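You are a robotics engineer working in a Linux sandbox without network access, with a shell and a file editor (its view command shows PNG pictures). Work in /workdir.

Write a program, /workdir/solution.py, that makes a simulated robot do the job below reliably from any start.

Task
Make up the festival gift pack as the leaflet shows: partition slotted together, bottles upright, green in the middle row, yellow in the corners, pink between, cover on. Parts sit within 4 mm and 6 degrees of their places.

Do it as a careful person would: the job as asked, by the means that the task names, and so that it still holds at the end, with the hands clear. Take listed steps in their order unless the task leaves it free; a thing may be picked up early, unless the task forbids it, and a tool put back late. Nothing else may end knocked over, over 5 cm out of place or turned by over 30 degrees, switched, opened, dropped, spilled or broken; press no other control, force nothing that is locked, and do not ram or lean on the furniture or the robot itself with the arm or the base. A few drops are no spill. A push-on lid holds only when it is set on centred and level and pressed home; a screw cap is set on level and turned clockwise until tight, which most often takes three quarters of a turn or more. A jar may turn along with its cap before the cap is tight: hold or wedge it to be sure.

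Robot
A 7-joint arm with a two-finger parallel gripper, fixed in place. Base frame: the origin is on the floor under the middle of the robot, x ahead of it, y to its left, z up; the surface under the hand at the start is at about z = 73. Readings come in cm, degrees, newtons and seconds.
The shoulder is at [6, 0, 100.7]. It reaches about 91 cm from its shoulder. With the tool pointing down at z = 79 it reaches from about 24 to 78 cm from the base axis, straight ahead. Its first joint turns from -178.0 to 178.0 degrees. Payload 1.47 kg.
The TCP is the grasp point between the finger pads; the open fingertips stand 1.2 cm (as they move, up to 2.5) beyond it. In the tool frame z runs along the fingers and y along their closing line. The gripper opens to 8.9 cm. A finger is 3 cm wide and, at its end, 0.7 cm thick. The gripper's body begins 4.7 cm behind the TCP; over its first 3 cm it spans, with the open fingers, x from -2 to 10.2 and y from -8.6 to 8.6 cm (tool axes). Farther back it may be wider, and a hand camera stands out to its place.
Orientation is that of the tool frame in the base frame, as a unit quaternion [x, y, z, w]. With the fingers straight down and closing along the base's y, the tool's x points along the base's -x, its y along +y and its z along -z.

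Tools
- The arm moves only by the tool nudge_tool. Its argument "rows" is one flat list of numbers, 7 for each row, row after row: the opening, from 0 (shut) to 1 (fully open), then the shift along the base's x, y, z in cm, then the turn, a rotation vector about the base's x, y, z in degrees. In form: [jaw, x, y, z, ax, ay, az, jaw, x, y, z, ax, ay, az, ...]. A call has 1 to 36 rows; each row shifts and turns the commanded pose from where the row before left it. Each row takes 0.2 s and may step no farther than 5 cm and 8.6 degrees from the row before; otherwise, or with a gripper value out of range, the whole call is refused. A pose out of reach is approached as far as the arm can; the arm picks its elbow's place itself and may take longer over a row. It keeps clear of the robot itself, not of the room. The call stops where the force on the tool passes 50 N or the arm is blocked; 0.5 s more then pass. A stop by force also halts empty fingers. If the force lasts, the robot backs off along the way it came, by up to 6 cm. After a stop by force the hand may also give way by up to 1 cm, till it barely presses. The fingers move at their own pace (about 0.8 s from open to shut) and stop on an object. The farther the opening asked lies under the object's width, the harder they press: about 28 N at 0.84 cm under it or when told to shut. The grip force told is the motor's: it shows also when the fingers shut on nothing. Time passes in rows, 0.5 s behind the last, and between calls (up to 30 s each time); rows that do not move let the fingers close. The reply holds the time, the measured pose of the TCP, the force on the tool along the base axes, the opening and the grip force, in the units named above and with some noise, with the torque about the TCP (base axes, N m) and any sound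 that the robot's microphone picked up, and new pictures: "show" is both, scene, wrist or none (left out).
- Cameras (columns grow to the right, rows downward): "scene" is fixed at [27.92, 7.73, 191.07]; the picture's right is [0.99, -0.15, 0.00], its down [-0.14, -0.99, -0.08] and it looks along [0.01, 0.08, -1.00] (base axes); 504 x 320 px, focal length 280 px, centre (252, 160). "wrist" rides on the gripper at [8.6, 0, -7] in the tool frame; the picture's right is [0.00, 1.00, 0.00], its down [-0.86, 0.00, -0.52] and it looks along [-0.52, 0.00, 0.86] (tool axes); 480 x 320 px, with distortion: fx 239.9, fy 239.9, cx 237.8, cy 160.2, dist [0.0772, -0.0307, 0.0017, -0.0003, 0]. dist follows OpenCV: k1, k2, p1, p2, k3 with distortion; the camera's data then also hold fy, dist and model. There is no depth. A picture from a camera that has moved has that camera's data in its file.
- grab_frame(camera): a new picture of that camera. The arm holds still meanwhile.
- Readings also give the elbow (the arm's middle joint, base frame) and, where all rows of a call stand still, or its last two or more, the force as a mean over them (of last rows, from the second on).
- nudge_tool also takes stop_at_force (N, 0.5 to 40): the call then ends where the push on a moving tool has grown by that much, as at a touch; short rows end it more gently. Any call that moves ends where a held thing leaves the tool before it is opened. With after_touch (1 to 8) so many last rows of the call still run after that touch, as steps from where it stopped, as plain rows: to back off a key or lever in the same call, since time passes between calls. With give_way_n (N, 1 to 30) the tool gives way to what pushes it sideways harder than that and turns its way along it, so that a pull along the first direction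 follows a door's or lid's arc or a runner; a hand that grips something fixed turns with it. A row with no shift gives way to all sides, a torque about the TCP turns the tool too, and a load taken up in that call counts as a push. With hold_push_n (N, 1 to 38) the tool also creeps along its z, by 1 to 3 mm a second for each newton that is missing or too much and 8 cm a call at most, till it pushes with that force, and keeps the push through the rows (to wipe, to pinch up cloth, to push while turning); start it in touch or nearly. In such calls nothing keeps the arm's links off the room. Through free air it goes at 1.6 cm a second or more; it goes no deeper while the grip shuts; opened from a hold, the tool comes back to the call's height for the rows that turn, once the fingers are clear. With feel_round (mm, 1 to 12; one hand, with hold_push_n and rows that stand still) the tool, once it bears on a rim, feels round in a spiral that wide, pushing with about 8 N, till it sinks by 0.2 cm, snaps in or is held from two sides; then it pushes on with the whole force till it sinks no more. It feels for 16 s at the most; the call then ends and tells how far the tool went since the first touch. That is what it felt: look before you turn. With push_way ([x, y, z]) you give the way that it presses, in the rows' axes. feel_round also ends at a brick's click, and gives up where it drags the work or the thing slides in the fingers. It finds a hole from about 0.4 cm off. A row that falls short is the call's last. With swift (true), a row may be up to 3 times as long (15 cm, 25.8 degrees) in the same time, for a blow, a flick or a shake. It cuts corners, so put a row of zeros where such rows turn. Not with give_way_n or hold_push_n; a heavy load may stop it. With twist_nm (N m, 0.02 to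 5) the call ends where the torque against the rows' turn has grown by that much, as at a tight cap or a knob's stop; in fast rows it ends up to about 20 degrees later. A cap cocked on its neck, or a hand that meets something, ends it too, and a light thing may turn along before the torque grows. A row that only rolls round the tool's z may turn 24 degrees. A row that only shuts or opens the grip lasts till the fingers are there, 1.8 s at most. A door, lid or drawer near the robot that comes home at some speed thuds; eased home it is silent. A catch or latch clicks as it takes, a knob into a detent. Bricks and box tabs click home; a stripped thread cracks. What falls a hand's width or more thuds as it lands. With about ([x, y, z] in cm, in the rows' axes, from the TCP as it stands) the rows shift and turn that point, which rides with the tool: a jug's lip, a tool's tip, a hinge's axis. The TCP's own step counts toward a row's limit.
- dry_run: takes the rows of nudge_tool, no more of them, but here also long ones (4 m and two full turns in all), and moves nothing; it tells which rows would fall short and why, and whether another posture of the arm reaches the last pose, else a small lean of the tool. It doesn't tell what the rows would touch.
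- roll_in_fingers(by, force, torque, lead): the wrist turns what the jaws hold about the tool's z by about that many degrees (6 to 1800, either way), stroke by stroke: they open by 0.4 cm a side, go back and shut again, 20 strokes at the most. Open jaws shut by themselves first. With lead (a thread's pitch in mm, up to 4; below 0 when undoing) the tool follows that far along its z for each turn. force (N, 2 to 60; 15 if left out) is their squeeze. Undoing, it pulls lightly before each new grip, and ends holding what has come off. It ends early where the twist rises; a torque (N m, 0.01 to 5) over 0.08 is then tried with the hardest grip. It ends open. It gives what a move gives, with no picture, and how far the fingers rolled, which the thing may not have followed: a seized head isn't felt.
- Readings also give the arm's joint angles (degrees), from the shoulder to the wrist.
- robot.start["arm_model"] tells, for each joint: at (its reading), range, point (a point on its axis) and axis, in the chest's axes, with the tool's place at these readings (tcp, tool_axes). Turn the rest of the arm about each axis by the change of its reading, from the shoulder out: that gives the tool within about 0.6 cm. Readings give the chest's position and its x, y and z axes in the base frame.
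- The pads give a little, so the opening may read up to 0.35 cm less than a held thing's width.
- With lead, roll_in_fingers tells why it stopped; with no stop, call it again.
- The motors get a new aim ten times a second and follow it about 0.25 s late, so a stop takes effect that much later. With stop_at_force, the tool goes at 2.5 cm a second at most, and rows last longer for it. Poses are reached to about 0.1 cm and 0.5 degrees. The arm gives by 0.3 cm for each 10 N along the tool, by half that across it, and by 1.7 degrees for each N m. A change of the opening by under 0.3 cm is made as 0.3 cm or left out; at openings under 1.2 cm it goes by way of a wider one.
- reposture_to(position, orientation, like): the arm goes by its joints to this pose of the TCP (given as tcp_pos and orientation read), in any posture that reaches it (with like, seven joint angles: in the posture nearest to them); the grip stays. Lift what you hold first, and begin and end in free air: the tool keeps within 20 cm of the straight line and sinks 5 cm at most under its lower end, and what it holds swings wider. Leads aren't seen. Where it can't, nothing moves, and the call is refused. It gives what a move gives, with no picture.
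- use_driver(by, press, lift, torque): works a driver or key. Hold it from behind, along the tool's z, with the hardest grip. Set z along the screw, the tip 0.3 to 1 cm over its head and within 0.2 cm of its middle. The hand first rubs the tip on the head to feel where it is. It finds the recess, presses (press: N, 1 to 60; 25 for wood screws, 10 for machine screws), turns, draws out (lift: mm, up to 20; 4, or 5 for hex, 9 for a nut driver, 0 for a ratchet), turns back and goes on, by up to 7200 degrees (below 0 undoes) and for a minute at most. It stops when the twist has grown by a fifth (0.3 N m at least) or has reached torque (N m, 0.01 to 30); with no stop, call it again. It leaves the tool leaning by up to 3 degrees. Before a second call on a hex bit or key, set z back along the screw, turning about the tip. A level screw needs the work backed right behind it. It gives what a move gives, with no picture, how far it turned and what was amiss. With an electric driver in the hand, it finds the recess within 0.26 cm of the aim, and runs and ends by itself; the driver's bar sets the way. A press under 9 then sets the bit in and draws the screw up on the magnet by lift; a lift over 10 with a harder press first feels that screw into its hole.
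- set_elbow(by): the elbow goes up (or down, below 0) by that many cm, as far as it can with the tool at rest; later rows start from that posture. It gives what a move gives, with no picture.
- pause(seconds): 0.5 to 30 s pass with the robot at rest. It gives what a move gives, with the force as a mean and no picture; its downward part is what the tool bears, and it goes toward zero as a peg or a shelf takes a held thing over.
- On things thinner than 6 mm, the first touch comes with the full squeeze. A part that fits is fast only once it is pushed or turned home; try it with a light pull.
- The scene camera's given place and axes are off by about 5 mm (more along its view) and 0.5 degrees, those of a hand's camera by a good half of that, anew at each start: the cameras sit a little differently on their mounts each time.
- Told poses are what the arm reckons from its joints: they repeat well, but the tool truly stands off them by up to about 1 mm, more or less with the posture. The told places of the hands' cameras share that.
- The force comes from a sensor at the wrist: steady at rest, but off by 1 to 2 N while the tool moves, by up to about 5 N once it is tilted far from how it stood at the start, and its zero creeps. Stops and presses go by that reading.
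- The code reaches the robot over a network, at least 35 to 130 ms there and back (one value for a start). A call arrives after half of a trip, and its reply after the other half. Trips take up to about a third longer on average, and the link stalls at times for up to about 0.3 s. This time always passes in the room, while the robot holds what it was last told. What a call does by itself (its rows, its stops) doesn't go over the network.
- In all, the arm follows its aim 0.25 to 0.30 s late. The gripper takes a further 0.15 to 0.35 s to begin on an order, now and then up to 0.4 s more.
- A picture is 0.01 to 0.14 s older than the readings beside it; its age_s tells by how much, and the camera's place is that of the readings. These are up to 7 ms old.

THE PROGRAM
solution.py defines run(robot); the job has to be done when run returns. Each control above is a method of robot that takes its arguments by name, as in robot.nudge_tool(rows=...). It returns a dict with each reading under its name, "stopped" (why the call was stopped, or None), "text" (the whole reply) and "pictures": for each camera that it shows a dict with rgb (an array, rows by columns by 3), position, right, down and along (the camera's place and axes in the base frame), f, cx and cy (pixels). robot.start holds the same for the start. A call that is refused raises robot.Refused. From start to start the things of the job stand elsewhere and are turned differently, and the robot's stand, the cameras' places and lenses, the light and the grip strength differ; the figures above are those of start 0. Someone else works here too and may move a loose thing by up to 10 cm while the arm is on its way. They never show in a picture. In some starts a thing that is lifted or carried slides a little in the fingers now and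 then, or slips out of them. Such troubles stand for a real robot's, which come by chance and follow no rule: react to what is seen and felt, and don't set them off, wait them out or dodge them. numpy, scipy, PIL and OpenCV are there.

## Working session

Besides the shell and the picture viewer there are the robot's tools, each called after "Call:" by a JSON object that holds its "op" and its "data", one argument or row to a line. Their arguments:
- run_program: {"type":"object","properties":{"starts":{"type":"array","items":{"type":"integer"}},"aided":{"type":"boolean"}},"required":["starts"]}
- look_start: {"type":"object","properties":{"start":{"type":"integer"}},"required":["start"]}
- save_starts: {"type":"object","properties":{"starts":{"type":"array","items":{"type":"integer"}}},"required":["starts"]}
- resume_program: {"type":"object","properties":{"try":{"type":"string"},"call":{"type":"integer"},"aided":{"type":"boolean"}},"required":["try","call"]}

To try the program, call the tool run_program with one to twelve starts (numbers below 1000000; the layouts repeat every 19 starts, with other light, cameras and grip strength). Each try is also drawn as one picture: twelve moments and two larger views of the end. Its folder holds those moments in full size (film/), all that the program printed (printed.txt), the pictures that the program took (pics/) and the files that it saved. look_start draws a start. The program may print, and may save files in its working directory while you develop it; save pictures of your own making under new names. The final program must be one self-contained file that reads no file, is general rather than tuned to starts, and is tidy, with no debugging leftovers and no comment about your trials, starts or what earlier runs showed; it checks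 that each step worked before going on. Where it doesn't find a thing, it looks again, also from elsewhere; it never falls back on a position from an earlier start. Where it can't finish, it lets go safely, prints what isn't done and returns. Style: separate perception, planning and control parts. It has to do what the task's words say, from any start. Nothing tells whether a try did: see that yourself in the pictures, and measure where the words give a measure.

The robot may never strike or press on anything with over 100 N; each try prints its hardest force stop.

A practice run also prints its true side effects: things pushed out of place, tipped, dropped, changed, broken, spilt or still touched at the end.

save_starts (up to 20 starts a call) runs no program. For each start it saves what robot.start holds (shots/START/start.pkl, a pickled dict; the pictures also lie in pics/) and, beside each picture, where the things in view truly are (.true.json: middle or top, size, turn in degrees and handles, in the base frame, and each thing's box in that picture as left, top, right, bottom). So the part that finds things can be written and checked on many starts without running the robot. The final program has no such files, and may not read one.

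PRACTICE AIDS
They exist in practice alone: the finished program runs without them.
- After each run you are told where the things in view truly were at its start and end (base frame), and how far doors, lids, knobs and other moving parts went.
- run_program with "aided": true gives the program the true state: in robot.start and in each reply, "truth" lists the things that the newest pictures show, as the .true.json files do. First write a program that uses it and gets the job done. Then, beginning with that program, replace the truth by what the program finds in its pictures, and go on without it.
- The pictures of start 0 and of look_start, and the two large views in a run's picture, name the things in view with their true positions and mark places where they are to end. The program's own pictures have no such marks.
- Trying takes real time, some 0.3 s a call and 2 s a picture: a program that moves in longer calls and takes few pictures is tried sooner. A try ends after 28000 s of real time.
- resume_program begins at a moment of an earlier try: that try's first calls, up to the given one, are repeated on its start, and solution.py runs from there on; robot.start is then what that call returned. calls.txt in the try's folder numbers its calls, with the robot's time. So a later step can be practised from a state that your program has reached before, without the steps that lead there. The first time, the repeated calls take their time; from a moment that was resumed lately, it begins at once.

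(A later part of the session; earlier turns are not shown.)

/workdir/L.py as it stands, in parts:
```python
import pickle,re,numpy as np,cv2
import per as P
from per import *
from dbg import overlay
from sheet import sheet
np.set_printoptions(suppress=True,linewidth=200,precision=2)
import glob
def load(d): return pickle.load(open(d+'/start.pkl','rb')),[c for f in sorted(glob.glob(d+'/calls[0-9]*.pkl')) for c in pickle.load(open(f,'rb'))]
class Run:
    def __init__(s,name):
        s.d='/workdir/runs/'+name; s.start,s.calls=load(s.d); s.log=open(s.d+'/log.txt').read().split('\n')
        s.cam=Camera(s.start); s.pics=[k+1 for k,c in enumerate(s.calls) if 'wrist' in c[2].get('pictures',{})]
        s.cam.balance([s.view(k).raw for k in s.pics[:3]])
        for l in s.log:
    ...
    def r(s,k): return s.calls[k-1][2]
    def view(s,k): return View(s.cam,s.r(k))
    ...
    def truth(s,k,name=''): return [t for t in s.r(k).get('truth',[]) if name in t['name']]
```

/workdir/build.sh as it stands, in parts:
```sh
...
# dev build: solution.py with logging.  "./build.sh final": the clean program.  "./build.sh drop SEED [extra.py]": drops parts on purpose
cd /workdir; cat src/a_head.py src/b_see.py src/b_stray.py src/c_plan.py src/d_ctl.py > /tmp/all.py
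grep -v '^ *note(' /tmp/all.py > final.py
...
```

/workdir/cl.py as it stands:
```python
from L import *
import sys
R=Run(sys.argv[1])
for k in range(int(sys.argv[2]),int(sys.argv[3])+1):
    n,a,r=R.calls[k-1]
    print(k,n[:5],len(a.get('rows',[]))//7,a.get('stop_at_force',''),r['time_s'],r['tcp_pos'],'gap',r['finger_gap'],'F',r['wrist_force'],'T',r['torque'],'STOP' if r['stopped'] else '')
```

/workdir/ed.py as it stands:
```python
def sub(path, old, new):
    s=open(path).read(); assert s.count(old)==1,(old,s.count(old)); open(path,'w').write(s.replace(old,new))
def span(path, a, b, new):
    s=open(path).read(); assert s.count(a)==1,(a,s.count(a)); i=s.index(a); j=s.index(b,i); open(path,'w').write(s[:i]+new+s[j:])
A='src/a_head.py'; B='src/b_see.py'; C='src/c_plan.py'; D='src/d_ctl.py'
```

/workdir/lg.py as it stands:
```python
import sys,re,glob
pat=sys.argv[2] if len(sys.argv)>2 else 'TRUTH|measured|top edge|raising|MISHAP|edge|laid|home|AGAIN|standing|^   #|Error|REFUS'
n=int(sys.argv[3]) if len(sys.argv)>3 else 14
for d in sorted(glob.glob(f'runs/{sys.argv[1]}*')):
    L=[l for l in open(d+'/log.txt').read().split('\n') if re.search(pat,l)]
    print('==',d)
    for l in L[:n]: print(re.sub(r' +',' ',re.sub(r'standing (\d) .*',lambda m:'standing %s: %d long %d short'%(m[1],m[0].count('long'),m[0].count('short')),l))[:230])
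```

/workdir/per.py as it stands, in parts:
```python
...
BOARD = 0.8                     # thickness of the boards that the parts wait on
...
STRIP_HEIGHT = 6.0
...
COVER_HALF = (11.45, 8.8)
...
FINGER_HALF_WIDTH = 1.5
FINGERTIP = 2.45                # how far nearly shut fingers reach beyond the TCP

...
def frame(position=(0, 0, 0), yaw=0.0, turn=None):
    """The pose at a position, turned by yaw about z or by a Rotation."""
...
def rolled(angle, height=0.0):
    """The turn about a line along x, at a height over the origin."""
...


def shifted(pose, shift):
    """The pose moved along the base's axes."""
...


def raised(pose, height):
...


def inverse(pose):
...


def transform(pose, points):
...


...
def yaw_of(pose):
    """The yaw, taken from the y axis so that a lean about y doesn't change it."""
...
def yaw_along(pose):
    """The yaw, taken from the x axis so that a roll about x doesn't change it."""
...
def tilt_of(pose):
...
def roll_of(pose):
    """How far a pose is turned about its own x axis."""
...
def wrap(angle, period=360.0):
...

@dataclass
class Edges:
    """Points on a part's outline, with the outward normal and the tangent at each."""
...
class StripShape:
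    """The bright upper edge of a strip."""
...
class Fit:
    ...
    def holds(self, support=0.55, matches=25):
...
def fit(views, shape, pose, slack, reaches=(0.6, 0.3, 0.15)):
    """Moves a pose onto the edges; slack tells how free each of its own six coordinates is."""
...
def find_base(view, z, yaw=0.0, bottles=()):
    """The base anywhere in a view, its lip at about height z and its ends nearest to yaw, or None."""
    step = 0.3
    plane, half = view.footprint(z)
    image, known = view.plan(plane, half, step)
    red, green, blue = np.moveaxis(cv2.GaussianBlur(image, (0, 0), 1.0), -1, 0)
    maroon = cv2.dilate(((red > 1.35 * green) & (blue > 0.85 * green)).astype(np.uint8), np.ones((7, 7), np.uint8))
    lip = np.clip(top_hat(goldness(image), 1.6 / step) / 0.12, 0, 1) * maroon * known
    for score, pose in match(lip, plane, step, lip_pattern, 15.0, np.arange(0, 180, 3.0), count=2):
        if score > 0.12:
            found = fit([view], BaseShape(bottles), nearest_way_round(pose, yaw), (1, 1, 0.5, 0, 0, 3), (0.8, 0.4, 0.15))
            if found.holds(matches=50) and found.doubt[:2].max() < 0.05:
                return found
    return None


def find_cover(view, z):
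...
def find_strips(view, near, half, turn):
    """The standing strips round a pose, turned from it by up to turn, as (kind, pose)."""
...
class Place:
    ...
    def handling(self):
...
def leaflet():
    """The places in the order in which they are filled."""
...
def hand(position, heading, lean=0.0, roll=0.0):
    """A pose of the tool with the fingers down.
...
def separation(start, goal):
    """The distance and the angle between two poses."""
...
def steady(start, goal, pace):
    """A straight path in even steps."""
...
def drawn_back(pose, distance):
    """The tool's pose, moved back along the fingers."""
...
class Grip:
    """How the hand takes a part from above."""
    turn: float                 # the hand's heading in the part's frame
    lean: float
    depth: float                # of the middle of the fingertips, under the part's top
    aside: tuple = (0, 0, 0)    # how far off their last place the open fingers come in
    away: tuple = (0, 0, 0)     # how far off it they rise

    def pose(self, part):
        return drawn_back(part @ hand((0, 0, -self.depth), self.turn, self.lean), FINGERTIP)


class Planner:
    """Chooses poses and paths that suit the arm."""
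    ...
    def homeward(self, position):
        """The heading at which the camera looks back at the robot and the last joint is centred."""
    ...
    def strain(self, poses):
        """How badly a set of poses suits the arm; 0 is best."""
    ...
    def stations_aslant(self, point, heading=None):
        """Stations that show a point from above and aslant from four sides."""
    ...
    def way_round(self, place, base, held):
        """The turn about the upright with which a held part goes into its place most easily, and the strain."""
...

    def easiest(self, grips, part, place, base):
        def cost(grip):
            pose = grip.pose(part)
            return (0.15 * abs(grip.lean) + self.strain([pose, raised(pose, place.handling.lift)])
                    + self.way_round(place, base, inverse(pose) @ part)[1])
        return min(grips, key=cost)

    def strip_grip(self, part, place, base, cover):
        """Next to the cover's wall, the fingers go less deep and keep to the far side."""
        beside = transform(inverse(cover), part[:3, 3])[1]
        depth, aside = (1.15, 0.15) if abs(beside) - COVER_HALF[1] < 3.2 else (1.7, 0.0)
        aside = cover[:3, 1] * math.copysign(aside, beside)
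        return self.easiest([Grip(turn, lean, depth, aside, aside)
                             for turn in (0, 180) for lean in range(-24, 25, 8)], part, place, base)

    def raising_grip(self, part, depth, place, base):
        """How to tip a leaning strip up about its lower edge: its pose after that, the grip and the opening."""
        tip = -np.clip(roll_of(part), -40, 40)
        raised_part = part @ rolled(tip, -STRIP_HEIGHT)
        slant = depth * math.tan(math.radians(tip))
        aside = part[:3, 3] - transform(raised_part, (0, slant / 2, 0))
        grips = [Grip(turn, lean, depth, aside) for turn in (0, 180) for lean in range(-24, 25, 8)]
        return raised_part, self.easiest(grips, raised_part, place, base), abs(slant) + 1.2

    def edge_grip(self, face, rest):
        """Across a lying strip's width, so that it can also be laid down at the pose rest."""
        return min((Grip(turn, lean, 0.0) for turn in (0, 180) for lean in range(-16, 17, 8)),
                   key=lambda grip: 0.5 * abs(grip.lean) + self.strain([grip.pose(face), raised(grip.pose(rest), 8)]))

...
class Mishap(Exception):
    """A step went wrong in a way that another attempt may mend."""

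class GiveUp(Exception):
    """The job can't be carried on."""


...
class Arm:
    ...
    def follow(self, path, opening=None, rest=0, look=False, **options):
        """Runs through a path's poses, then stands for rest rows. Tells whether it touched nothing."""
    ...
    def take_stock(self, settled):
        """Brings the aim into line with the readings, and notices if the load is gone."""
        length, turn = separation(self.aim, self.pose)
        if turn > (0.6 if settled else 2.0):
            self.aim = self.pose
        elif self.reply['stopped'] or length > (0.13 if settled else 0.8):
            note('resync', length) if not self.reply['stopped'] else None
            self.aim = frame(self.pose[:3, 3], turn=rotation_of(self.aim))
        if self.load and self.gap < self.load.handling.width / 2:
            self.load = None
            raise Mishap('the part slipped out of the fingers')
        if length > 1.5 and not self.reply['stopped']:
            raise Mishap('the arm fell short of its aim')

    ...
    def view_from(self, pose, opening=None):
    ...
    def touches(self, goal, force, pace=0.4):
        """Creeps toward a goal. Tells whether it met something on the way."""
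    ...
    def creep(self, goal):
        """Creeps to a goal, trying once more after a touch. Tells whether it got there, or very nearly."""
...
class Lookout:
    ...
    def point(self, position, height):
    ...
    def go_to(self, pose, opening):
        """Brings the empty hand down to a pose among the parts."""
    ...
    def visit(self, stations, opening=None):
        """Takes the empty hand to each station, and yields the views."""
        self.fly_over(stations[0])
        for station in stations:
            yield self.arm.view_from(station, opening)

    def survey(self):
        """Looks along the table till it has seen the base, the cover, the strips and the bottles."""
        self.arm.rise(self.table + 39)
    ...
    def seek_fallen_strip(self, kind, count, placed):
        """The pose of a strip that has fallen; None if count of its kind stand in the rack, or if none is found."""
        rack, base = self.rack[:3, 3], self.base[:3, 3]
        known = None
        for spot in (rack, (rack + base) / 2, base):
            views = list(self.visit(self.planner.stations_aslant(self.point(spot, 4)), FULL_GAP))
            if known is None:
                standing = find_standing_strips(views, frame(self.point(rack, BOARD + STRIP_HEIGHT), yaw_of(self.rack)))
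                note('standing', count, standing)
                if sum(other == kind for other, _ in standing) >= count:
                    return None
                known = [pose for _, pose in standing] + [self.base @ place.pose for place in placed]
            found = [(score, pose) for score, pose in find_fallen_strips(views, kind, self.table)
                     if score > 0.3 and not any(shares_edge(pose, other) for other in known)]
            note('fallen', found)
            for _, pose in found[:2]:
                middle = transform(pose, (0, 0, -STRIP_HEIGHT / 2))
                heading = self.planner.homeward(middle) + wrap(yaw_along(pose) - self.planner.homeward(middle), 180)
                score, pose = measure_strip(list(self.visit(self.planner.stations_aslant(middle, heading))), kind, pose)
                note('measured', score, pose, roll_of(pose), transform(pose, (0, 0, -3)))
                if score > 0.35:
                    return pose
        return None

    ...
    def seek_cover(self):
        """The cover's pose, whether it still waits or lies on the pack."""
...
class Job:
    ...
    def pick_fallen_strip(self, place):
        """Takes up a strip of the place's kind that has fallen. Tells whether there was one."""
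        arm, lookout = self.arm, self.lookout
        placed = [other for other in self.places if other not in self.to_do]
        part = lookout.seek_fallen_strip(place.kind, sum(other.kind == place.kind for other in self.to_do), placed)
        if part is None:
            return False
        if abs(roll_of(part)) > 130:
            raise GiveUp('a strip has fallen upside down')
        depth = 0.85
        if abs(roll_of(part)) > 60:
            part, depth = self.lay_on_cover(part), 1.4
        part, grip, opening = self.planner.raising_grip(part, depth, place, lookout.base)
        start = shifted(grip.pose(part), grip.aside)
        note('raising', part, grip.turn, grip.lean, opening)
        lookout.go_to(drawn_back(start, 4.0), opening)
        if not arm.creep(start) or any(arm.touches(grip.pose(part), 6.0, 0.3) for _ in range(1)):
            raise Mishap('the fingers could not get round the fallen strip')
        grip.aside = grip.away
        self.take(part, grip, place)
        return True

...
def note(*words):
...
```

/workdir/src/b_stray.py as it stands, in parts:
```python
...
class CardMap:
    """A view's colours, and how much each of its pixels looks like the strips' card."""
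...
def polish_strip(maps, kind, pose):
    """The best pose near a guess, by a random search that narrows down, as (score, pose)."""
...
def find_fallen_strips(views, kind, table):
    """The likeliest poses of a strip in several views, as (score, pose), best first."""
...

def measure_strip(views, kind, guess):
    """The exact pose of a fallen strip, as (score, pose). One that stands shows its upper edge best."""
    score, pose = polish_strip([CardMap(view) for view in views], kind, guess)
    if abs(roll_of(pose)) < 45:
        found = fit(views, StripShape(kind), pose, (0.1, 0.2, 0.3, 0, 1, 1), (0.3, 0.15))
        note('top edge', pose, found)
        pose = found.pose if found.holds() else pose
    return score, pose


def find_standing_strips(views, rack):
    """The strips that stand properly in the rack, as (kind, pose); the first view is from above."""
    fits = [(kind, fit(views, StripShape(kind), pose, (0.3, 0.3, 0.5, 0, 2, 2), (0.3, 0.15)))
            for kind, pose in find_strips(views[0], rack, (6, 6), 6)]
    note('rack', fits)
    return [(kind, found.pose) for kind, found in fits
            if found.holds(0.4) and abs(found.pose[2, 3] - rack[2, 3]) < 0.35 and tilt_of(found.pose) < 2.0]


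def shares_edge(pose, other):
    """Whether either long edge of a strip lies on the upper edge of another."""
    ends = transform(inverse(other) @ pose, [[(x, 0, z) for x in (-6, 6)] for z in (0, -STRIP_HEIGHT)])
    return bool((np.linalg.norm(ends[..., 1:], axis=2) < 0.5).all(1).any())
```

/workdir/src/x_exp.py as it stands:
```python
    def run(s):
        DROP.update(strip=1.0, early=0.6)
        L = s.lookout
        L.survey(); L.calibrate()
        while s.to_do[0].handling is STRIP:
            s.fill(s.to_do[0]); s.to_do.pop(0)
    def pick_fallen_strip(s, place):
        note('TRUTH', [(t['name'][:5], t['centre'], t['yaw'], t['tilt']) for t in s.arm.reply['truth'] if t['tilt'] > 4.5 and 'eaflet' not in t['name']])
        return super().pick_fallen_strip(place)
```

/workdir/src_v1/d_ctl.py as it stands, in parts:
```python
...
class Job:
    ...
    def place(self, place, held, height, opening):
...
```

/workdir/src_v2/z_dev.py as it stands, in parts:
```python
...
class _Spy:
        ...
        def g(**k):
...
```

View /workdir/v/a.png

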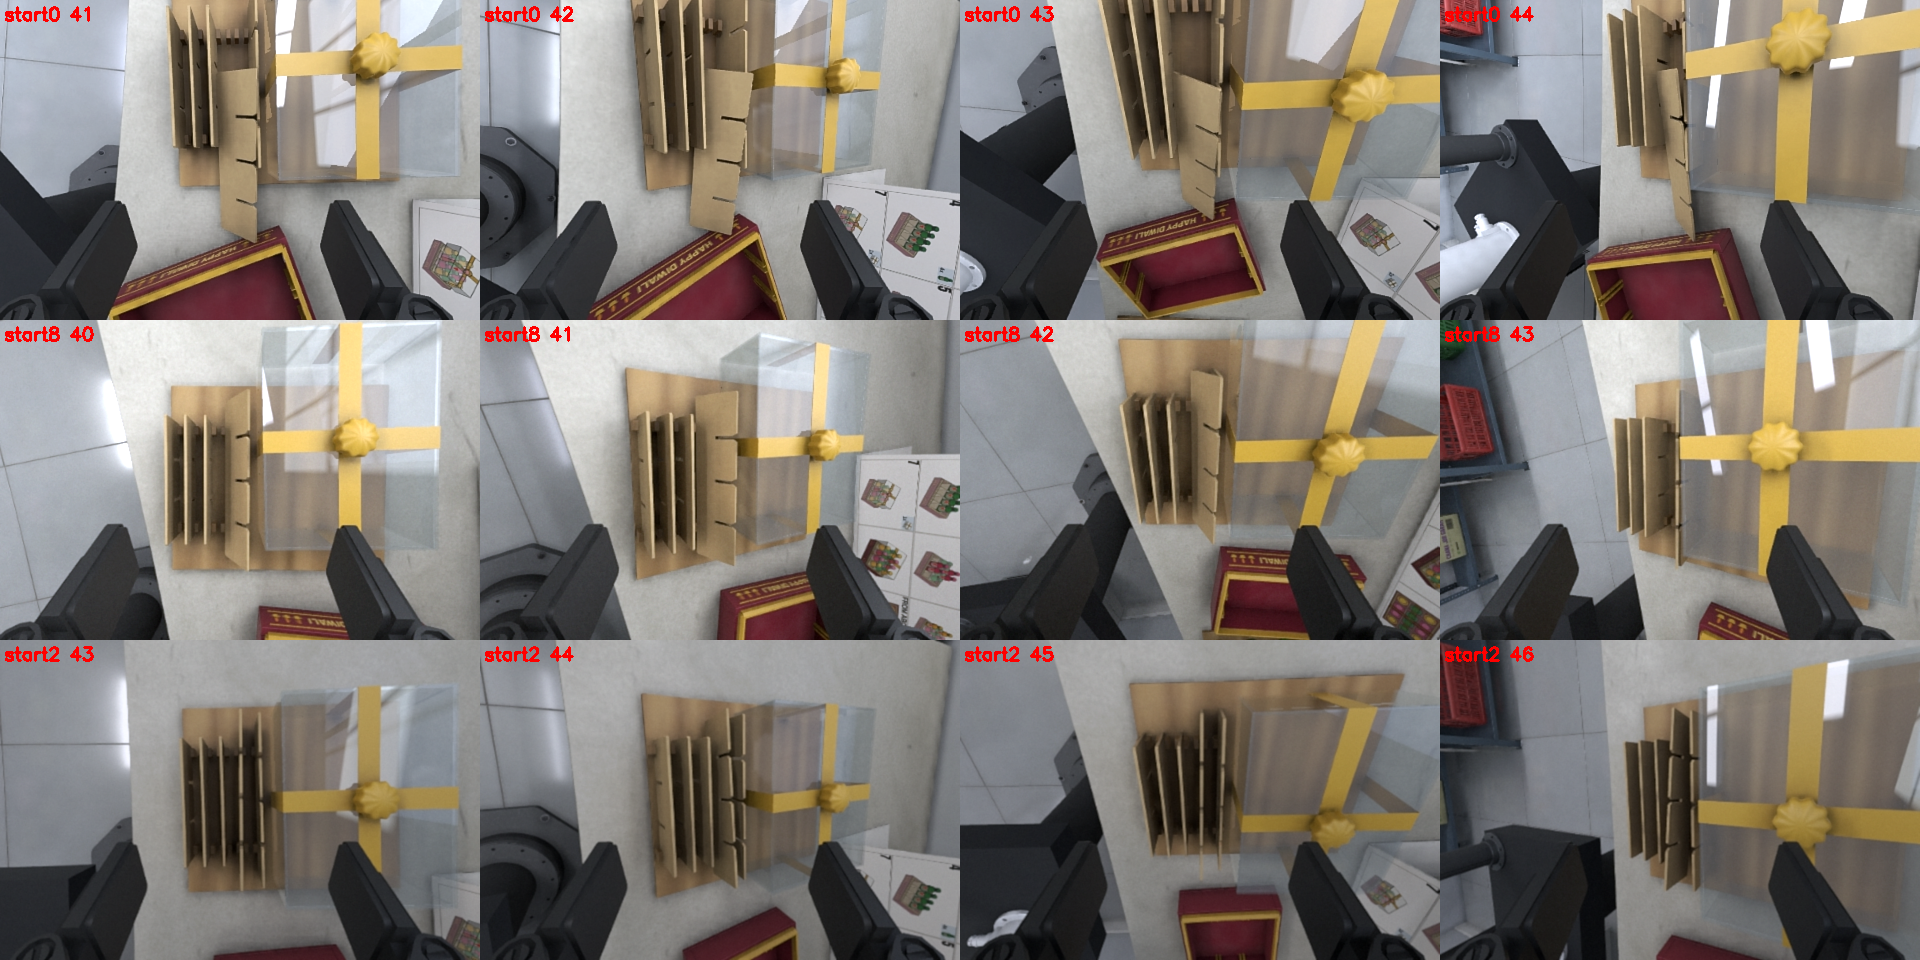

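```bash
cd /workdir && python - <<'EOF'
from ed import *
S='src/b_stray.py'
sub(A,"FINGERTIP = 2.45 ","FINGER_PROFILE = ([0, 0.7, 4.2, 7.1], [0.75, 1.15, 1.75, 5.0])  # its thickness, by the distance from its tip\nFINGERTIP = 2.45 ")
span(C,"    def raising_grip(","    def edge_grip(",'''    def raising_grip(self, part, depth, place, base, cover):
        """How to tip a leaning strip up about its lower edge: its pose after that, the grip and the opening."""
        def option(tip, along, turn, lean):
            upright, slant = part @ rolled(tip, -STRIP_HEIGHT), depth * math.tan(math.radians(tip))
            grip = Grip(turn, lean, depth, along, part[:3, 3] - transform(upright, (0, slant / 2, 0)))
            opening = abs(slant) + 1.15
            room = clearance(shifted(grip.pose(upright), grip.aside), opening, cover)
            cost = 0.1 * abs(roll_of(upright)) + 0.3 * abs(along) + 15 * max(0.0, 0.3 - room)
            return cost + self.effort(grip, upright, place, base), upright, grip, opening

        tips = {np.clip(beyond - roll_of(part), -45, 45) for beyond in (-15, -8, 0, 8, 15)}
        options = itertools.product(tips, (-5, -2.6, 0, 2.6, 5), (0, 180), range(-24, 25, 8))
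        return min((option(*choice) for choice in options), key=lambda entry: entry[0])[1:]

''')
span(C,"    def easiest(","    def strip_grip(",'''    def effort(self, grip, part, place, base):
        pose = grip.pose(part)
        return (0.15 * abs(grip.lean) + self.strain([pose, raised(pose, place.handling.lift)])
                + self.way_round(place, base, inverse(pose) @ part)[1])

    def easiest(self, grips, part, place, base):
        return min(grips, key=lambda grip: self.effort(grip, part, place, base))

''')
sub(C,"    aside: tuple = (0, 0, 0)    # how far off their last","    along: float = 0.0          # from the part's middle\n    aside: tuple = (0, 0, 0)    # how far off their last")
sub(C,"part @ hand((0, 0, -self.depth)","part @ hand((self.along, 0, -self.depth)")
sub(C,"Grip(turn, lean, depth, aside, aside)","Grip(turn, lean, depth, 0.0, aside, aside)")
sub(C,"@dataclass\nclass Grip:",'''def clearance(pose, opening, cover):
    """How far the fingers keep from the cover."""
    backs = np.arange(0, FINGER_PROFILE[0][-1], 0.2)
    points = [(x, side * (opening / 2 + thickness), FINGERTIP - back) for x in (-1.5, 0, 1.5) for side in (1, -1)
              for back, thickness in zip(backs, np.interp(backs, *FINGER_PROFILE))]
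    x, y, z = transform(inverse(cover) @ pose, points).T
    return np.max([np.abs(x) - COVER_HALF[0], np.abs(y) - COVER_HALF[1], z], 0).min()


@dataclass
class Grip:''')
span(D,"        part, grip, opening = self.planner.raising_grip","        grip.aside = grip.away",'''        part, grip, opening = self.planner.raising_grip(part, depth, place, lookout.base, lookout.seek_cover())
        start = shifted(grip.pose(part), grip.aside)
        note('raising', part, roll_of(part), grip.turn, grip.lean, grip.along, opening, clearance(start, opening, lookout.cover))
        lookout.go_to(drawn_back(start, 4.0), opening)
        if not arm.creep(start):
            note('edge stop', (inverse(start) @ arm.pose)[:3, 3])
            if separation(arm.pose, start)[0] < depth + 0.5:
                arm.follow(steady(arm.aim, shifted(arm.aim, -1.2 * grip.aside * [1, 1, 0]), 0.25), hold_push_n=3.0)
                note('edge dragged', (inverse(start) @ arm.pose)[:3, 3])
            raise Mishap('the fingers could not get round the fallen strip')
        if arm.touches(grip.pose(part), 6.0, 0.3):
            raise Mishap('the fallen strip is stuck')
''')
sub(D,"            yield self.arm.view_from(station, opening)",'''            try:
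                yield self.arm.view_from(station, opening)
            except OutOfReach:
                yield self.arm.view_from(self.arm.aim)''')
sub(D,"class GiveUp(Exception):",'''class OutOfReach(Mishap):
    """The arm fell short of its aim."""


class GiveUp(Exception):''')
sub(D,"raise Mishap('the arm fell short of its aim')","raise OutOfReach('the arm fell short of its aim')")
span(D,"            if known is None:","        return None\n\n    def count_bottles",'''            guesses = [pose for score, pose in find_fallen_strips(views, kind, self.table) if score > 0.3]
            if known is None:
                standing, askew = sort_rack(views, frame(self.point(rack, BOARD + STRIP_HEIGHT), yaw_of(self.rack)))
                note('standing', count, standing)
                if sum(other == kind for other, _ in standing) >= count:
                    return None
                known = [pose for _, pose in standing] + [self.base @ place.pose for place in placed]
                guesses += [pose for other, pose in askew if other == kind]
            note('fallen', guesses)
            for pose in [pose for pose in guesses if not any(shares_edge(pose, other) for other in known)][:3]:
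                middle = transform(pose, (0, 0, -STRIP_HEIGHT / 2))
                heading = self.planner.homeward(middle) + wrap(yaw_along(pose) - self.planner.homeward(middle), 180)
                pose = measure_strip(list(self.visit(self.planner.stations_aslant(middle, heading))), kind, pose)
                if pose is not None:
                    return pose
''')
span(S,"def measure_strip(","def shares_edge(",'''def measure_strip(views, kind, guess):
    """The exact pose of a fallen strip, or None. One that is more or less upright shows its upper edge best."""
    score, pose = polish_strip([CardMap(view) for view in views], kind, guess)
    edge = fit(views, StripShape(kind), pose, (0.1, 0.2, 0.3, 0, 1, 1), (0.3, 0.15))
    note('measured', score, roll_of(pose), transform(pose, (0, 0, -3)), pose, edge)
    if abs(roll_of(pose)) < 45 and score > 0.15 and edge.holds(0.5):
        return edge.pose
    return pose if score > 0.4 else None


def sort_rack(views, rack):
    """The strips that stand properly in the rack and those that stand askew, each as (kind, pose)."""
    standing, askew = [], []
    for kind, pose in find_strips(views[0], rack, (6, 6), 6):
        found = fit(views, StripShape(kind), pose, (0.3, 0.3, 0.5, 0, 2, 2), (0.3, 0.15))
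        note('rack', kind, found)
        level = abs(found.pose[2, 3] - rack[2, 3]) < 0.35 and tilt_of(found.pose) < 2.0
        (standing if found.holds(0.4) and level else askew).append((kind, found.pose))
    return standing, askew


''')
EOF
./build.sh drop 1 src/x_exp.py; grep -h '^#\(38\|40\|37\|92\) rack' runs/021_start[028]/log.txt | cut -c1-900 | sed 's/sd \[[^]]*\]//g; s/  */ /g'
```

```text
#38 rack ((short [[ 4.03 49.55 79.77] yaw -37.8 tilt 0.0 sup 0.42 n 309 ]) (short [[ 5.4 51.39 79.77] yaw -37.8 tilt 0.0 sup 0.58 n 381 ]) (short [[ 6.66 52.93 79.76] yaw -37.9 tilt 0.0 sup 0.65 n 388 ]) (long [[ 9.9 57.16 79.75] yaw -37.7 tilt 0.0 sup 0.62 n 422 ]))
#92 rack ((short [[ 3.96 49.63 79.82] yaw -37.8 tilt 0.0 sup 0.32 n 306 ]) (short [[ 5.39 51.41 79.81] yaw -37.8 tilt 0.0 sup 0.61 n 380 ]) (short [[ 6.68 52.92 79.8 ] yaw -37.9 tilt 0.1 sup 0.61 n 386 ]) (long [[ 9.89 57.15 79.77] yaw -37.7 tilt 0.0 sup 0.64 n 416 ]))
#40 rack ((short [[38.02 32.04 79.78] yaw -89.5 tilt 0.2 sup 0.42 n 380 ]) (short [[35.72 31.95 79.8 ] yaw -89.5 tilt 0.1 sup 0.42 n 371 ]) (short [[33.43 31.97 79.78] yaw -89.5 tilt 0.1 sup 0.52 n 298 ]) (long [[42.62 31.94 79.77] yaw -89.5 tilt 0.1 sup 0.48 n 442 ]) (long [[40.24 32.14 80.36] yaw -90.6 tilt 2.5 sup 0.22 n 204 ]))
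#37 rack ((short [[45.19 46.87 79.84] yaw -101.9 tilt 0.1 sup 0.65 n 389 ]) (short [[40.7 47.86 79.85] yaw -101.9 tilt 0.2 sup 0.55 n 351 ]) (short [[42.94 47.35 79.85] yaw -101.9 tilt 0.0 sup 0.61 n 386 ]))
```

```bash
cd /workdir && python - <<'EOF'
from ed import *
S='src/b_stray.py'
sub(S,"(0.3, 0.3, 0.5, 0, 2, 2), (0.3, 0.15))","(0, 0.3, 0.5, 0, 2, 2), (0.5, 0.3, 0.15))")
sub(S,"found.holds(0.4) and level","found.holds() and level")
sub(S,"(0.1, 0.2, 0.3, 0, 1, 1), (0.3, 0.15))","(0, 0.2, 0.3, 0, 1, 1), (0.3, 0.15))")
sub(S,"edge.holds(0.5)","edge.holds()")
EOF
./build.sh drop 1 src/x_exp.py; cat > t52.py <<'EOF'
from L import *
import time
for n,k in (('021_start0',38),('021_start0',92),('021_start2',40),('021_start8',37),('021_start5',37),('021_start5',100)):
    R=Run(n); views=[R.view(j) for j in range(k-4,k+1)]
    ts=[t for t in R.truth(k,'short')]; c=np.mean([t['centre'] for t in ts],0); yaw=ts[0]['yaw']
    P.note=lambda *w: print('   ',w[1],w[2].pose[:3,3],round(tilt_of(w[2].pose),1),round(w[2].support,2))
    print(n,k); s,a=sort_rack(views,frame((c[0]+1,c[1]+1,79.8),yaw))
R=Run('021_start8'); pl=Planner(R.start,R.cam); t=time.time()
part=frame((50.12,45.83,80.62),78.3)@rolled(30.3); u,g,o=pl.raising_grip(part,.85,leaflet()[0],frame((56.9,15.6,79),-16),frame((61.3,47.9,82.8),79))
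print(time.time()-t,roll_of(u),g,o,clearance(shifted(g.pose(u),g.aside),o,frame((61.3,47.9,82.8),79)))
EOF
python t52.py
```

```text
021_start0 38
    short [ 3.94 49.62 79.77] 0.0 0.8
    short [ 5.43 51.37 79.77] 0.1 0.98
    short [ 6.66 52.93 79.77] 0.0 0.99
    long [10.01 57.06 79.74] 0.1 0.88
021_start0 92
    short [ 3.95 49.63 79.82] 0.0 0.81
    short [ 5.44 51.37 79.81] 0.1 0.98
    short [ 6.66 52.94 79.8 ] 0.1 0.99
    long [10.   57.06 79.76] 0.3 0.86
021_start2 40
    short [38.02 31.92 79.79] 0.0 1.0
    short [35.72 31.78 79.79] 0.1 0.98
    short [33.43 31.74 79.77] 0.1 0.76
    long [42.61 32.2  79.76] 0.1 0.97
    long [40.21 32.16 80.91] 6.5 0.95
021_start8 37
    short [40.69 47.81 79.85] 0.1 0.91
    short [45.21 46.95 79.84] 0.1 1.0
    short [42.92 47.23 79.84] 0.2 0.99
021_start5 37
    short [ 9.31 55.46 79.79] 0.1 0.8
    short [10.98 57.04 79.8 ] 0.0 0.97
    long [15.77 62.   79.8 ] 0.0 0.98
    long [14.16 60.33 79.81] 0.1 0.98
    short [12.51 58.76 79.8 ] 0.0 1.0
021_start5 100
    short [ 9.24 55.52 79.77] 0.0 0.8
    short [10.91 57.1  79.77] 0.0 0.97
    short [12.5  58.76 79.77] 0.1 1.0
0.1336040496826172 -14.700000000000008 Grip(turn=180, lean=0, depth=0.85, along=0, aside=array([ 4.05, -0.84, -0.73]), away=(0, 0, 0)) 1.9999999999999998 0.06361199346605773
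```

Call:
{"op": "run_program", "data": {
  "starts": [2,5,8],
  "aided": true
}}

```text
start 2: the program ran to its end; ended at 474 s after 185 calls; force stops 0; side effects: none; picture: runs/022_start2/film.png
truly, at the start (base frame, cm): gift pack base middle [45.7, -1.2, 76.0], turned -86.0 degrees; gift pack cover middle [53.4, 32.1, 79.5], turned -89.0 degrees; long partition strip middle [40.3, 32.0, 76.8], turned -89.0 degrees; long partition strip middle [42.6, 32.0, 76.8], turned -89.0 degrees; short partition strip middle [33.4, 31.9, 76.8], turned -89.0 degrees; short partition strip middle [35.7, 31.9, 76.8], turned -89.0 degrees; short partition strip middle [38.0, 31.9, 76.8], turned -89.0 degrees; mango sherbet bottle middle [33.8, -33.6, 80.0], turned 39.0 degrees; rose sherbet bottle middle [33.9, -43.0, 80.0], turned -175.0 degrees; rose sherbet bottle middle [42.9, -39.9, 80.0], turned 12.0 degrees; mango sherbet bottle middle [41.3, -32.1, 80.0], turned 21.0 degrees; khus sherbet bottle middle [32.2, -25.8, 80.0], turned -15.0 degrees; khus sherbet bottle middle [39.6, -24.2, 80.0], turned 30.0 degrees; khus sherbet bottle middle [47.1, -22.7, 80.0], turned 12.0 degrees; khus sherbet bottle middle [54.5, -21.1, 80.0], turned -6.0 degrees; mango sherbet bottle middle [48.7, -30.5, 80.0], turned 3.0 degrees
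truly, at the end (base frame, cm): gift pack base middle [45.7, -1.2, 76.0], turned -86.0 degrees; gift pack cover middle [53.8, 32.2, 79.5], turned -90.0 degrees; long partition strip middle [48.4, -1.1, 76.8], turned 94.0 degrees; long partition strip middle [43.0, 32.0, 76.8], turned -89.0 degrees; short partition strip middle [33.7, 31.9, 76.8], turned -89.0 degrees; short partition strip middle [36.0, 31.9, 76.8], turned -89.0 degrees; short partition strip middle [38.3, 31.9, 76.8], turned -89.0 degrees; mango sherbet bottle middle [33.8, -33.6, 80.0], turned 39.0 degrees; rose sherbet bottle middle [33.9, -43.0, 80.0], turned -175.0 degrees; rose sherbet bottle middle [42.9, -39.9, 80.0], turned 12.0 degrees; mango sherbet bottle middle [41.3, -32.1, 80.0], turned 21.0 degrees; khus sherbet bottle middle [32.2, -25.8, 80.0], turned -15.0 degrees; khus sherbet bottle middle [39.6, -24.2, 80.0], turned 30.0 degrees; khus sherbet bottle middle [47.1, -22.7, 80.0], turned 12.0 degrees; khus sherbet bottle middle [54.5, -21.1, 80.0], turned -6.0 degrees; mango sherbet bottle middle [48.7, -30.5, 80.0], turned 3.0 degrees
long strip: the part slipped out of the fingers
long strip: the fingers met something on their way down
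long strip: the fingers met something on their way down
long strip: the fingers met something on their way down
long strip: the fingers met something on their way down
long strip: the fingers met something on their way down
long strip: the fingers met something on their way down
Stopped: the long strip could not be put in its place.
Not put in place: long strip, short strip, short strip, short strip, green bottle, green bottle, green bottle, green bottle, pink bottle, pink bottle, pink bottle, pink bottle, yellow bottle, yellow bottle, yellow bottle, yellow bottle, cover

start 5: the program ran to its end; ended at 725 s after 295 calls; force stops 0; side effects: none; picture: runs/022_start5/film.png
truly, at the start (base frame, cm): gift pack base middle [43.1, 45.7, 76.0], turned -143.0 degrees; gift pack cover middle [23.2, 69.7, 79.5], turned -44.0 degrees; long partition strip middle [14.1, 60.4, 76.8], turned -44.0 degrees; long partition strip middle [15.7, 62.0, 76.8], turned -44.0 degrees; short partition strip middle [9.2, 55.5, 76.8], turned -44.0 degrees; short partition strip middle [10.9, 57.1, 76.8], turned -44.0 degrees; short partition strip middle [12.5, 58.7, 76.8], turned -44.0 degrees; mango sherbet bottle middle [53.0, 16.7, 80.0], turned 76.0 degrees; rose sherbet bottle middle [58.4, 9.9, 80.0], turned 126.0 degrees; rose sherbet bottle middle [64.0, 17.1, 80.0], turned 49.0 degrees; mango sherbet bottle middle [58.0, 22.4, 80.0], turned 58.0 degrees; khus sherbet bottle middle [47.0, 22.0, 80.0], turned 22.0 degrees; khus sherbet bottle middle [52.0, 27.7, 80.0], turned 67.0 degrees; khus sherbet bottle middle [57.0, 33.4, 80.0], turned 49.0 degrees; khus sherbet bottle middle [62.0, 39.1, 80.0], turned 31.0 degrees; mango sherbet bottle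 middle [63.0, 28.1, 80.0], turned 40.0 degrees
truly, at the end (base frame, cm): gift pack base middle [43.1, 45.7, 76.0], turned -143.0 degrees; gift pack cover middle [23.1, 69.6, 79.5], turned -44.0 degrees; long partition strip middle [41.6, 47.9, 76.8], turned -144.0 degrees; long partition strip middle [44.7, 43.6, 76.8], turned -144.0 degrees; short partition strip middle [43.2, 45.7, 76.8], turned -54.0 degrees; short partition strip middle [16.3, 59.7, 75.1], turned -44.0 degrees; short partition strip middle [12.4, 58.7, 76.8], turned -45.0 degrees; mango sherbet bottle middle [53.0, 16.7, 80.0], turned 76.0 degrees; rose sherbet bottle middle [58.4, 9.9, 80.0], turned 126.0 degrees; rose sherbet bottle middle [64.0, 17.1, 80.0], turned 49.0 degrees; mango sherbet bottle middle [58.0, 22.4, 80.0], turned 58.0 degrees; khus sherbet bottle middle [47.0, 22.0, 80.0], turned 22.0 degrees; khus sherbet bottle middle [52.0, 27.7, 80.0], turned 67.0 degrees; khus sherbet bottle middle [57.0, 33.4, 80.0], turned 49.0 degrees; khus sherbet bottle middle [62.0, 39.1, 80.0], turned 31.0 degrees; mango sherbet bottle middle [63.0, 28.1, 80.0], turned 40.0 degrees
long strip: the part slipped out of the fingers
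long strip: the part slipped out of the fingers
short strip: the part slipped out of the fingers
short strip: the part slipped out of the fingers
short strip: something is in the way of the hand
short strip: something is in the way of the hand
short strip: something is in the way of the hand
short strip: something is in the way of the hand
short strip: something is in the way of the hand
Stopped: the short strip could not be put in its place.
Not put in place: short strip, short strip, green bottle, green bottle, green bottle, green bottle, pink bottle, pink bottle, pink bottle, pink bottle, yellow bottle, yellow bottle, yellow bottle, yellow bottle, cover

start 8: the program ran to its end; ended at 706 s after 279 calls; force stops 0; side effects: none; picture: runs/022_start8/film.png
truly, at the start (base frame, cm): gift pack base middle [56.9, 15.6, 76.0], turned -16.0 degrees; gift pack cover middle [61.3, 47.9, 79.5], turned 79.0 degrees; long partition strip middle [47.6, 46.3, 76.8], turned -102.0 degrees; long partition strip middle [49.9, 45.8, 76.8], turned -102.0 degrees; short partition strip middle [40.9, 47.7, 76.8], turned -102.0 degrees; short partition strip middle [43.1, 47.2, 76.8], turned -102.0 degrees; short partition strip middle [45.4, 46.7, 76.8], turned -102.0 degrees; mango sherbet bottle middle [41.8, -11.6, 80.0], turned 20.0 degrees; rose sherbet bottle middle [40.9, -19.6, 80.0], turned 11.0 degrees; rose sherbet bottle middle [48.5, -20.5, 80.0], turned -7.0 degrees; mango sherbet bottle middle [49.4, -12.5, 80.0], turned 2.0 degrees; khus sherbet bottle middle [42.8, -3.7, 80.0], turned -34.0 degrees; khus sherbet bottle middle [50.3, -4.6, 80.0], turned 11.0 degrees; khus sherbet bottle middle [57.9, -5.4, 80.0], turned -7.0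 degrees; khus sherbet bottle middle [65.4, -6.3, 80.0], turned -25.0 degrees; mango sherbet bottle middle [56.9, -13.4, 80.0], turned -16.0 degrees
truly, at the end (base frame, cm): gift pack base middle [56.8, 15.6, 76.0], turned -16.0 degrees; gift pack cover middle [61.3, 47.8, 79.5], turned 80.0 degrees; long partition strip middle [57.5, 18.2, 76.8], turned 164.0 degrees; long partition strip middle [56.0, 13.1, 76.8], turned 164.0 degrees; short partition strip middle [56.8, 15.6, 76.8], turned -106.0 degrees; short partition strip middle [61.8, 14.1, 76.8], turned -106.0 degrees; short partition strip middle [51.6, 17.1, 76.8], turned -106.0 degrees; mango sherbet bottle middle [41.8, -11.6, 80.0], turned 20.0 degrees; rose sherbet bottle middle [40.9, -19.6, 80.0], turned 11.0 degrees; rose sherbet bottle middle [48.5, -20.5, 80.0], turned -7.0 degrees; mango sherbet bottle middle [49.4, -12.5, 80.0], turned 2.0 degrees; khus sherbet bottle middle [42.8, -3.7, 80.0], turned -34.0 degrees; khus sherbet bottle middle [50.3, -4.6, 80.0], turned 11.0 degrees; khus sherbet bottle middle [57.9, -5.4, 80.0], turned -7.0 degrees; khus sherbet bottle middle [65.4, -6.3, 80.0], turned -25.0 degrees; mango sherbet bottle middle [56.9, -13.4, 80.0], turned -16.0 degrees
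long strip: the part slipped out of the fingers
long strip: the part slipped out of the fingers
long strip: the fingers did not get hold of the part
short strip: the part slipped out of the fingers
short strip: the part slipped out of the fingers
short strip: the part slipped out of the fingers
The gift pack is made up.
```

```bash
cd /workdir && python lg.py 022 'TRUTH|measured|raising|MISHAP|edge |laid|home|AGAIN|^   #|Error|REFUS' 24 | sed 's/<[^>]*> \[\[/[[/; s/sd \[[^]]*\]//' | cut -c1-170
```

```text
== runs/022_start2
#25 MISHAP the part slipped out of the fingers
#33 TRUTH ()
#54 home True [ 0.06 0. -0.02]
#66 MISHAP the fingers met something on their way down
#74 TRUTH ()
#88 MISHAP the fingers met something on their way down
#96 TRUTH ()
#110 MISHAP the fingers met something on their way down
#118 TRUTH ()
#132 MISHAP the fingers met something on their way down
#140 TRUTH ()
#154 MISHAP the fingers met something on their way down
#162 TRUTH ()
#176 MISHAP the fingers met something on their way down
== runs/022_start5
#23 MISHAP the part slipped out of the fingers
#31 TRUTH ()
#50 home True [0.04 0.02 0.4 ]
#64 MISHAP the part slipped out of the fingers
#72 TRUTH ()
#91 home True [ 0.02 0.07 -0.03]
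#105 MISHAP the part slipped out of the fingers
#113 TRUTH ()
#132 home True [0.03 0.07 0.25]
#147 MISHAP the part slipped out of the fingers
#155 TRUTH ((short (16.30 59.70 75.10) -44.00 90))
#168 measured 0.61 -90.70 [16.32 59.79 75.07] [[18.34 61.93 75.23] yaw -138.5 tilt 89.3 sup 0.48 n 189 ]
#175 MISHAP something is in the way of the hand
#183 TRUTH ((short (16.30 59.70 75.10) -44.00 90))
#196 measured 0.62 92.43 [16.35 59.78 75.01] [[18.34 61.92 75.23] yaw 30.6 tilt 87.6 sup 0.48 n 190 ]
#203 MISHAP something is in the way of the hand
#211 TRUTH ((short (16.30 59.70 75.10) -44.00 90))
#224 measured 0.62 -92.92 [16.33 59.78 75.02] [[18.34 61.91 75.21] yaw -152.5 tilt 87.1 sup 0.48 n 190 ]
#231 MISHAP something is in the way of the hand
#239 TRUTH ((short (16.30 59.70 75.10) -44.00 90))
#252 measured 0.62 92.42 [16.33 59.79 75.04] [[18.35 61.92 75.19] yaw 30.4 tilt 87.6 sup 0.46 n 183 ]
#259 MISHAP something is in the way of the hand
#267 TRUTH ((short (16.30 59.70 75.10) -44.00 90))
#280 measured 0.60 -94.51 [16.34 59.79 74.99] [[18.34 61.92 75.24] yaw -161.2 tilt 85.5 sup 0.46 n 182 ]
== runs/022_start8
#23 MISHAP the part slipped out of the fingers
#31 TRUTH ((long (47.90 46.50 77.90) -102.00 8))
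#44 measured 0.21 -6.35 [47.61 46.65 77.67] [[48.07 46.94 80.85] yaw -102.6 tilt 9.0 sup 0.99 n 449 ]
#47 raising <[47.42 47.08 80.88] yaw -101.9 tilt 6.4> -0.00 0 0 0 1.24 1.23
#60 home True [-0. 0.02 -0.11]
#74 MISHAP the part slipped out of the fingers
#82 TRUTH ((long (50.20 46.10 77.90) -102.00 8))
#95 measured 0.24 -8.37 [50.13 46.35 78.57] [[50.31 46.53 80.86] yaw -102.9 tilt 10.5 sup 0.88 n 421 ]
#98 raising <[47.93 47.02 80.72] yaw -100.2 tilt 16.3> 15.00 0 0 5 1.52 -0.11
#106 MISHAP the fingers did not get hold of the part
#114 TRUTH ()
#133 home True [-0.01 0. -0.01]
 #147 t=381.5 [56.82, 15.86, 94.78] gap 0.8 stop= ['heard: thud']
#148 MISHAP the part slipped out of the fingers
#156 TRUTH ((short (57.10 15.70 80.40) -105.00 8))
#176 measured 0.29 5.62 [57.1 15.89 80.56] [[57.24 16.25 83.36] yaw 74.3 tilt 9.2 sup 0.94 n 375 ]
#179 raising <[56.67 16.4 83.39] yaw 75.0 tilt 7.3> 0.00 180 0 0 1.23 17.75
#192 home True [ 0.12 0.08 -0.18]
#206 MISHAP the part slipped out of the fingers
#214 TRUTH ()
#233 home True [ 0.07 0.02 -0.01]
#247 MISHAP the part slipped out of the fingers
#255 TRUTH ()
#274 home True [0.03 0.03 0.01]
```

```bash
cd /workdir && for d in runs/01[3-9]_*; do [ -f $d/log.txt ] && awk -v d=$d '/gripped/{g=$3; gl=$1} /slipped/{print d, "gripped", gl, g, "|", prev} {if ($0 ~ /^   #/) prev=$0; else if ($0 !~ /MISHAP/) prev=""}' $d/log.txt; done | sed 's/stop=stopped in//; s/the held thing left.*//' | cut -c6-120; python cl.py 022_start2 60 66; grep '^#6[0-6] ' runs/022_start2/log.txt | cut -c1-200
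```

```text
014_start3 gripped #251 2.88 |    #252 t=647.0 [51.46, 24.51, 93.38] gap 0.0  row 6: 
014_start3 gripped #268 2.88 |    #269 t=680.2 [51.26, 24.53, 93.83] gap 0.0  row 6: 
014_start5 gripped #233 2.88 |    #234 t=566.5 [73.14, 28.2, 95.76] gap 0.0  row 8: 
015_start10 gripped #72 0.29 |    #73 t=186.5 [3.21, 50.84, 86.99] gap 0.0  row 6: 
015_start10 gripped #87 0.29 |    #88 t=217.6 [3.64, 45.15, 94.93] gap 0.0  row 14: 
015_start5 gripped #77 0.29 |    #78 t=192.0 [10.83, 57.16, 87.89] gap 0.0  row 7: 
015_start5 gripped #92 0.29 |    #93 t=221.1 [12.4, 58.86, 87.46] gap 0.0  row 6: 
016_start13 gripped #72 0.27 |    #73 t=179.6 [5.92, 62.95, 88.1] gap 0.0  row 7: 
016_start4 gripped #155 2.89 |    #156 t=384.5 [47.16, 4.29, 92.89] gap 0.0  row 6: 
016_start4 gripped #172 2.89 |    #174 t=423.9 [39.94, 31.03, 101.09] gap 0.0  row 14: 
016_start4 gripped #281 2.89 |    #282 t=700.1 [66.45, 18.43, 93.29] gap 0.0  row 6: 
016_start9 gripped #21 0.29 |    #22 t=60.6 [8.1, 62.85, 86.9] gap 0.0  row 6: 
017_start0 gripped #21 0.28 | 
017_start0 gripped #119 0.32 | 
017_start0 gripped #221 0.28 | 
017_start0 gripped #299 2.88 | 
017_start0 gripped #584 2.88 | 
017_start0 gripped #614 2.84 | 
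017_start0 gripped #717 2.88 | 
017_start0 gripped #955 2.88 | 
017_start0 gripped #1011 2.88 | 
017_start0 gripped #1130 2.80 | 
017_start0 gripped #1160 3.56 | 
017_start11 gripped #21 0.28 | 
017_start11 gripped #67 0.28 | 
017_start11 gripped #105 0.28 | 
017_start11 gripped #143 0.28 | 
017_start11 gripped #375 2.81 | 
017_start11 gripped #479 2.88 | 
017_start11 gripped #830 2.88 | 
017_start11 gripped #1067 2.88 | 
017_start11 gripped #1093 3.56 | 
017_start14 gripped #21 0.28 | 
017_start14 gripped #66 0.28 | 
017_start14 gripped #147 2.79 | 
017_start14 gripped #429 2.79 | 
017_start14 gripped #470 2.85 | 
017_start14 gripped #500 2.79 | 
017_start14 gripped #517 2.88 | 
017_start14 gripped #621 2.88 | 
017_start14 gripped #1076 2.88 | 
017_start14 gripped #1124 2.79 | 
017_start14 gripped #1172 3.47 | 
017_start2 gripped #23 0.27 | 
017_start2 gripped #62 0.27 | 
017_start2 gripped #91 0.27 | 
017_start2 gripped #110 0.27 | 
017_start2 gripped #177 2.88 | 
017_start2 gripped #280 2.88 | 
017_start2 gripped #409 2.88 | 
017_start2 gripped #449 2.85 | 
017_start2 gripped #490 2.88 | 
017_start2 gripped #531 2.79 | 
017_start2 gripped #580 3.57 | 
017_start6 gripped #21 0.27 | 
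017_start6 gripped #59 0.27 | 
017_start6 gripped #88 0.27 | 
017_start6 gripped #245 0.27 | 
017_start6 gripped #254 0.27 | 
017_start6 gripped #631 2.86 | 
017_start6 gripped #674 2.79 | 
017_start6 gripped #792 2.89 | 
017_start6 gripped #832 2.86 | 
017_start6 gripped #870 2.89 | 
017_start6 gripped #946 2.79 | 
017_start6 gripped #999 3.57 | 
017_start8 gripped #21 0.29 | 
017_start8 gripped #58 0.29 | 
017_start8 gripped #95 0.29 | 
017_start8 gripped #114 0.29 | 
017_start8 gripped #212 0.29 | 
017_start8 gripped #254 2.82 | 
017_start8 gripped #333 2.82 | 
017_start8 gripped #374 2.88 | 
017_start8 gripped #415 2.88 | 
017_start8 gripped #471 2.82 | 
017_start8 gripped #574 2.88 | 
017_start8 gripped #614 2.88 | 
017_start8 gripped #656 2.88 | 
017_start8 gripped #681 3.49 | 
018_start24 gripped #140 2.79 |    #141 t=356.9 [61.57, 38.82, 94.08] gap 0.0  row 7: 
018_start24 gripped #236 2.89 |    #237 t=590.8 [58.38, 9.96, 91.55] gap 0.0  row 5: 
018_start24 gripped #254 2.86 |    #255 t=629.5 [58.38, 9.96, 91.98] gap 0.0  row 5: 
019_start33 gripped #21 0.29 |    #22 t=57.9 [6.65, 68.46, 87.65] gap 0.0  row 7: 
60 nudge 5  163.4 [36.19, -1.18, 98.12] gap 8.88 F [-0.2, 0.6, 1.1] T [-0.09, 0.06, -0.05] 
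61 repos 0  166.0 [37.98, 28.77, 98.04] gap 8.88 F [0.0, -0.4, 0.0] T [0.08, 0.03, 0.01] 
62 nudge 4  167.4 [38.0, 28.67, 93.51] gap 8.88 F [0.7, -0.6, 0.1] T [0.1, 0.13, 0.06] 
63 nudge 5  169.3 [43.33, 28.66, 90.51] gap 8.88 F [0.0, -0.1, -0.1] T [0.04, 0.03, 0.01] 
64 nudge 8  171.5 [43.19, 31.97, 86.78] gap 0.96 F [-0.2, -0.4, 0.2] T [0.07, -0.04, 0.0] 
65 nudge 15 5.0 173.9 [43.18, 32.01, 84.5] gap 0.96 F [-0.2, -0.2, 0.4] T [0.03, -0.02, 0.0] STOP
66 nudge 9 5.0 175.0 [43.17, 32.01, 84.5] gap 0.96 F [0.0, -0.2, 0.1] T [0.02, 0.02, -0.01] STOP
#62 strips (<[43.24 31.94 79.86] yaw -89.1 tilt 0.0>)
#63 strip [[43.26 31.98 79.86] yaw -89.5 tilt 0.0 sup 0.52 n 92 sd [0.02 0.01 0.   0.   0.   0.05]]
#64 strip hover 0 [[43.28 31.98 79.86] yaw -89.5 tilt 0.0 sup 0.87 n 74 sd [0.   0.01 0.   0.   0.   0.  ]]
#66 MISHAP the fingers met something on their way down
```

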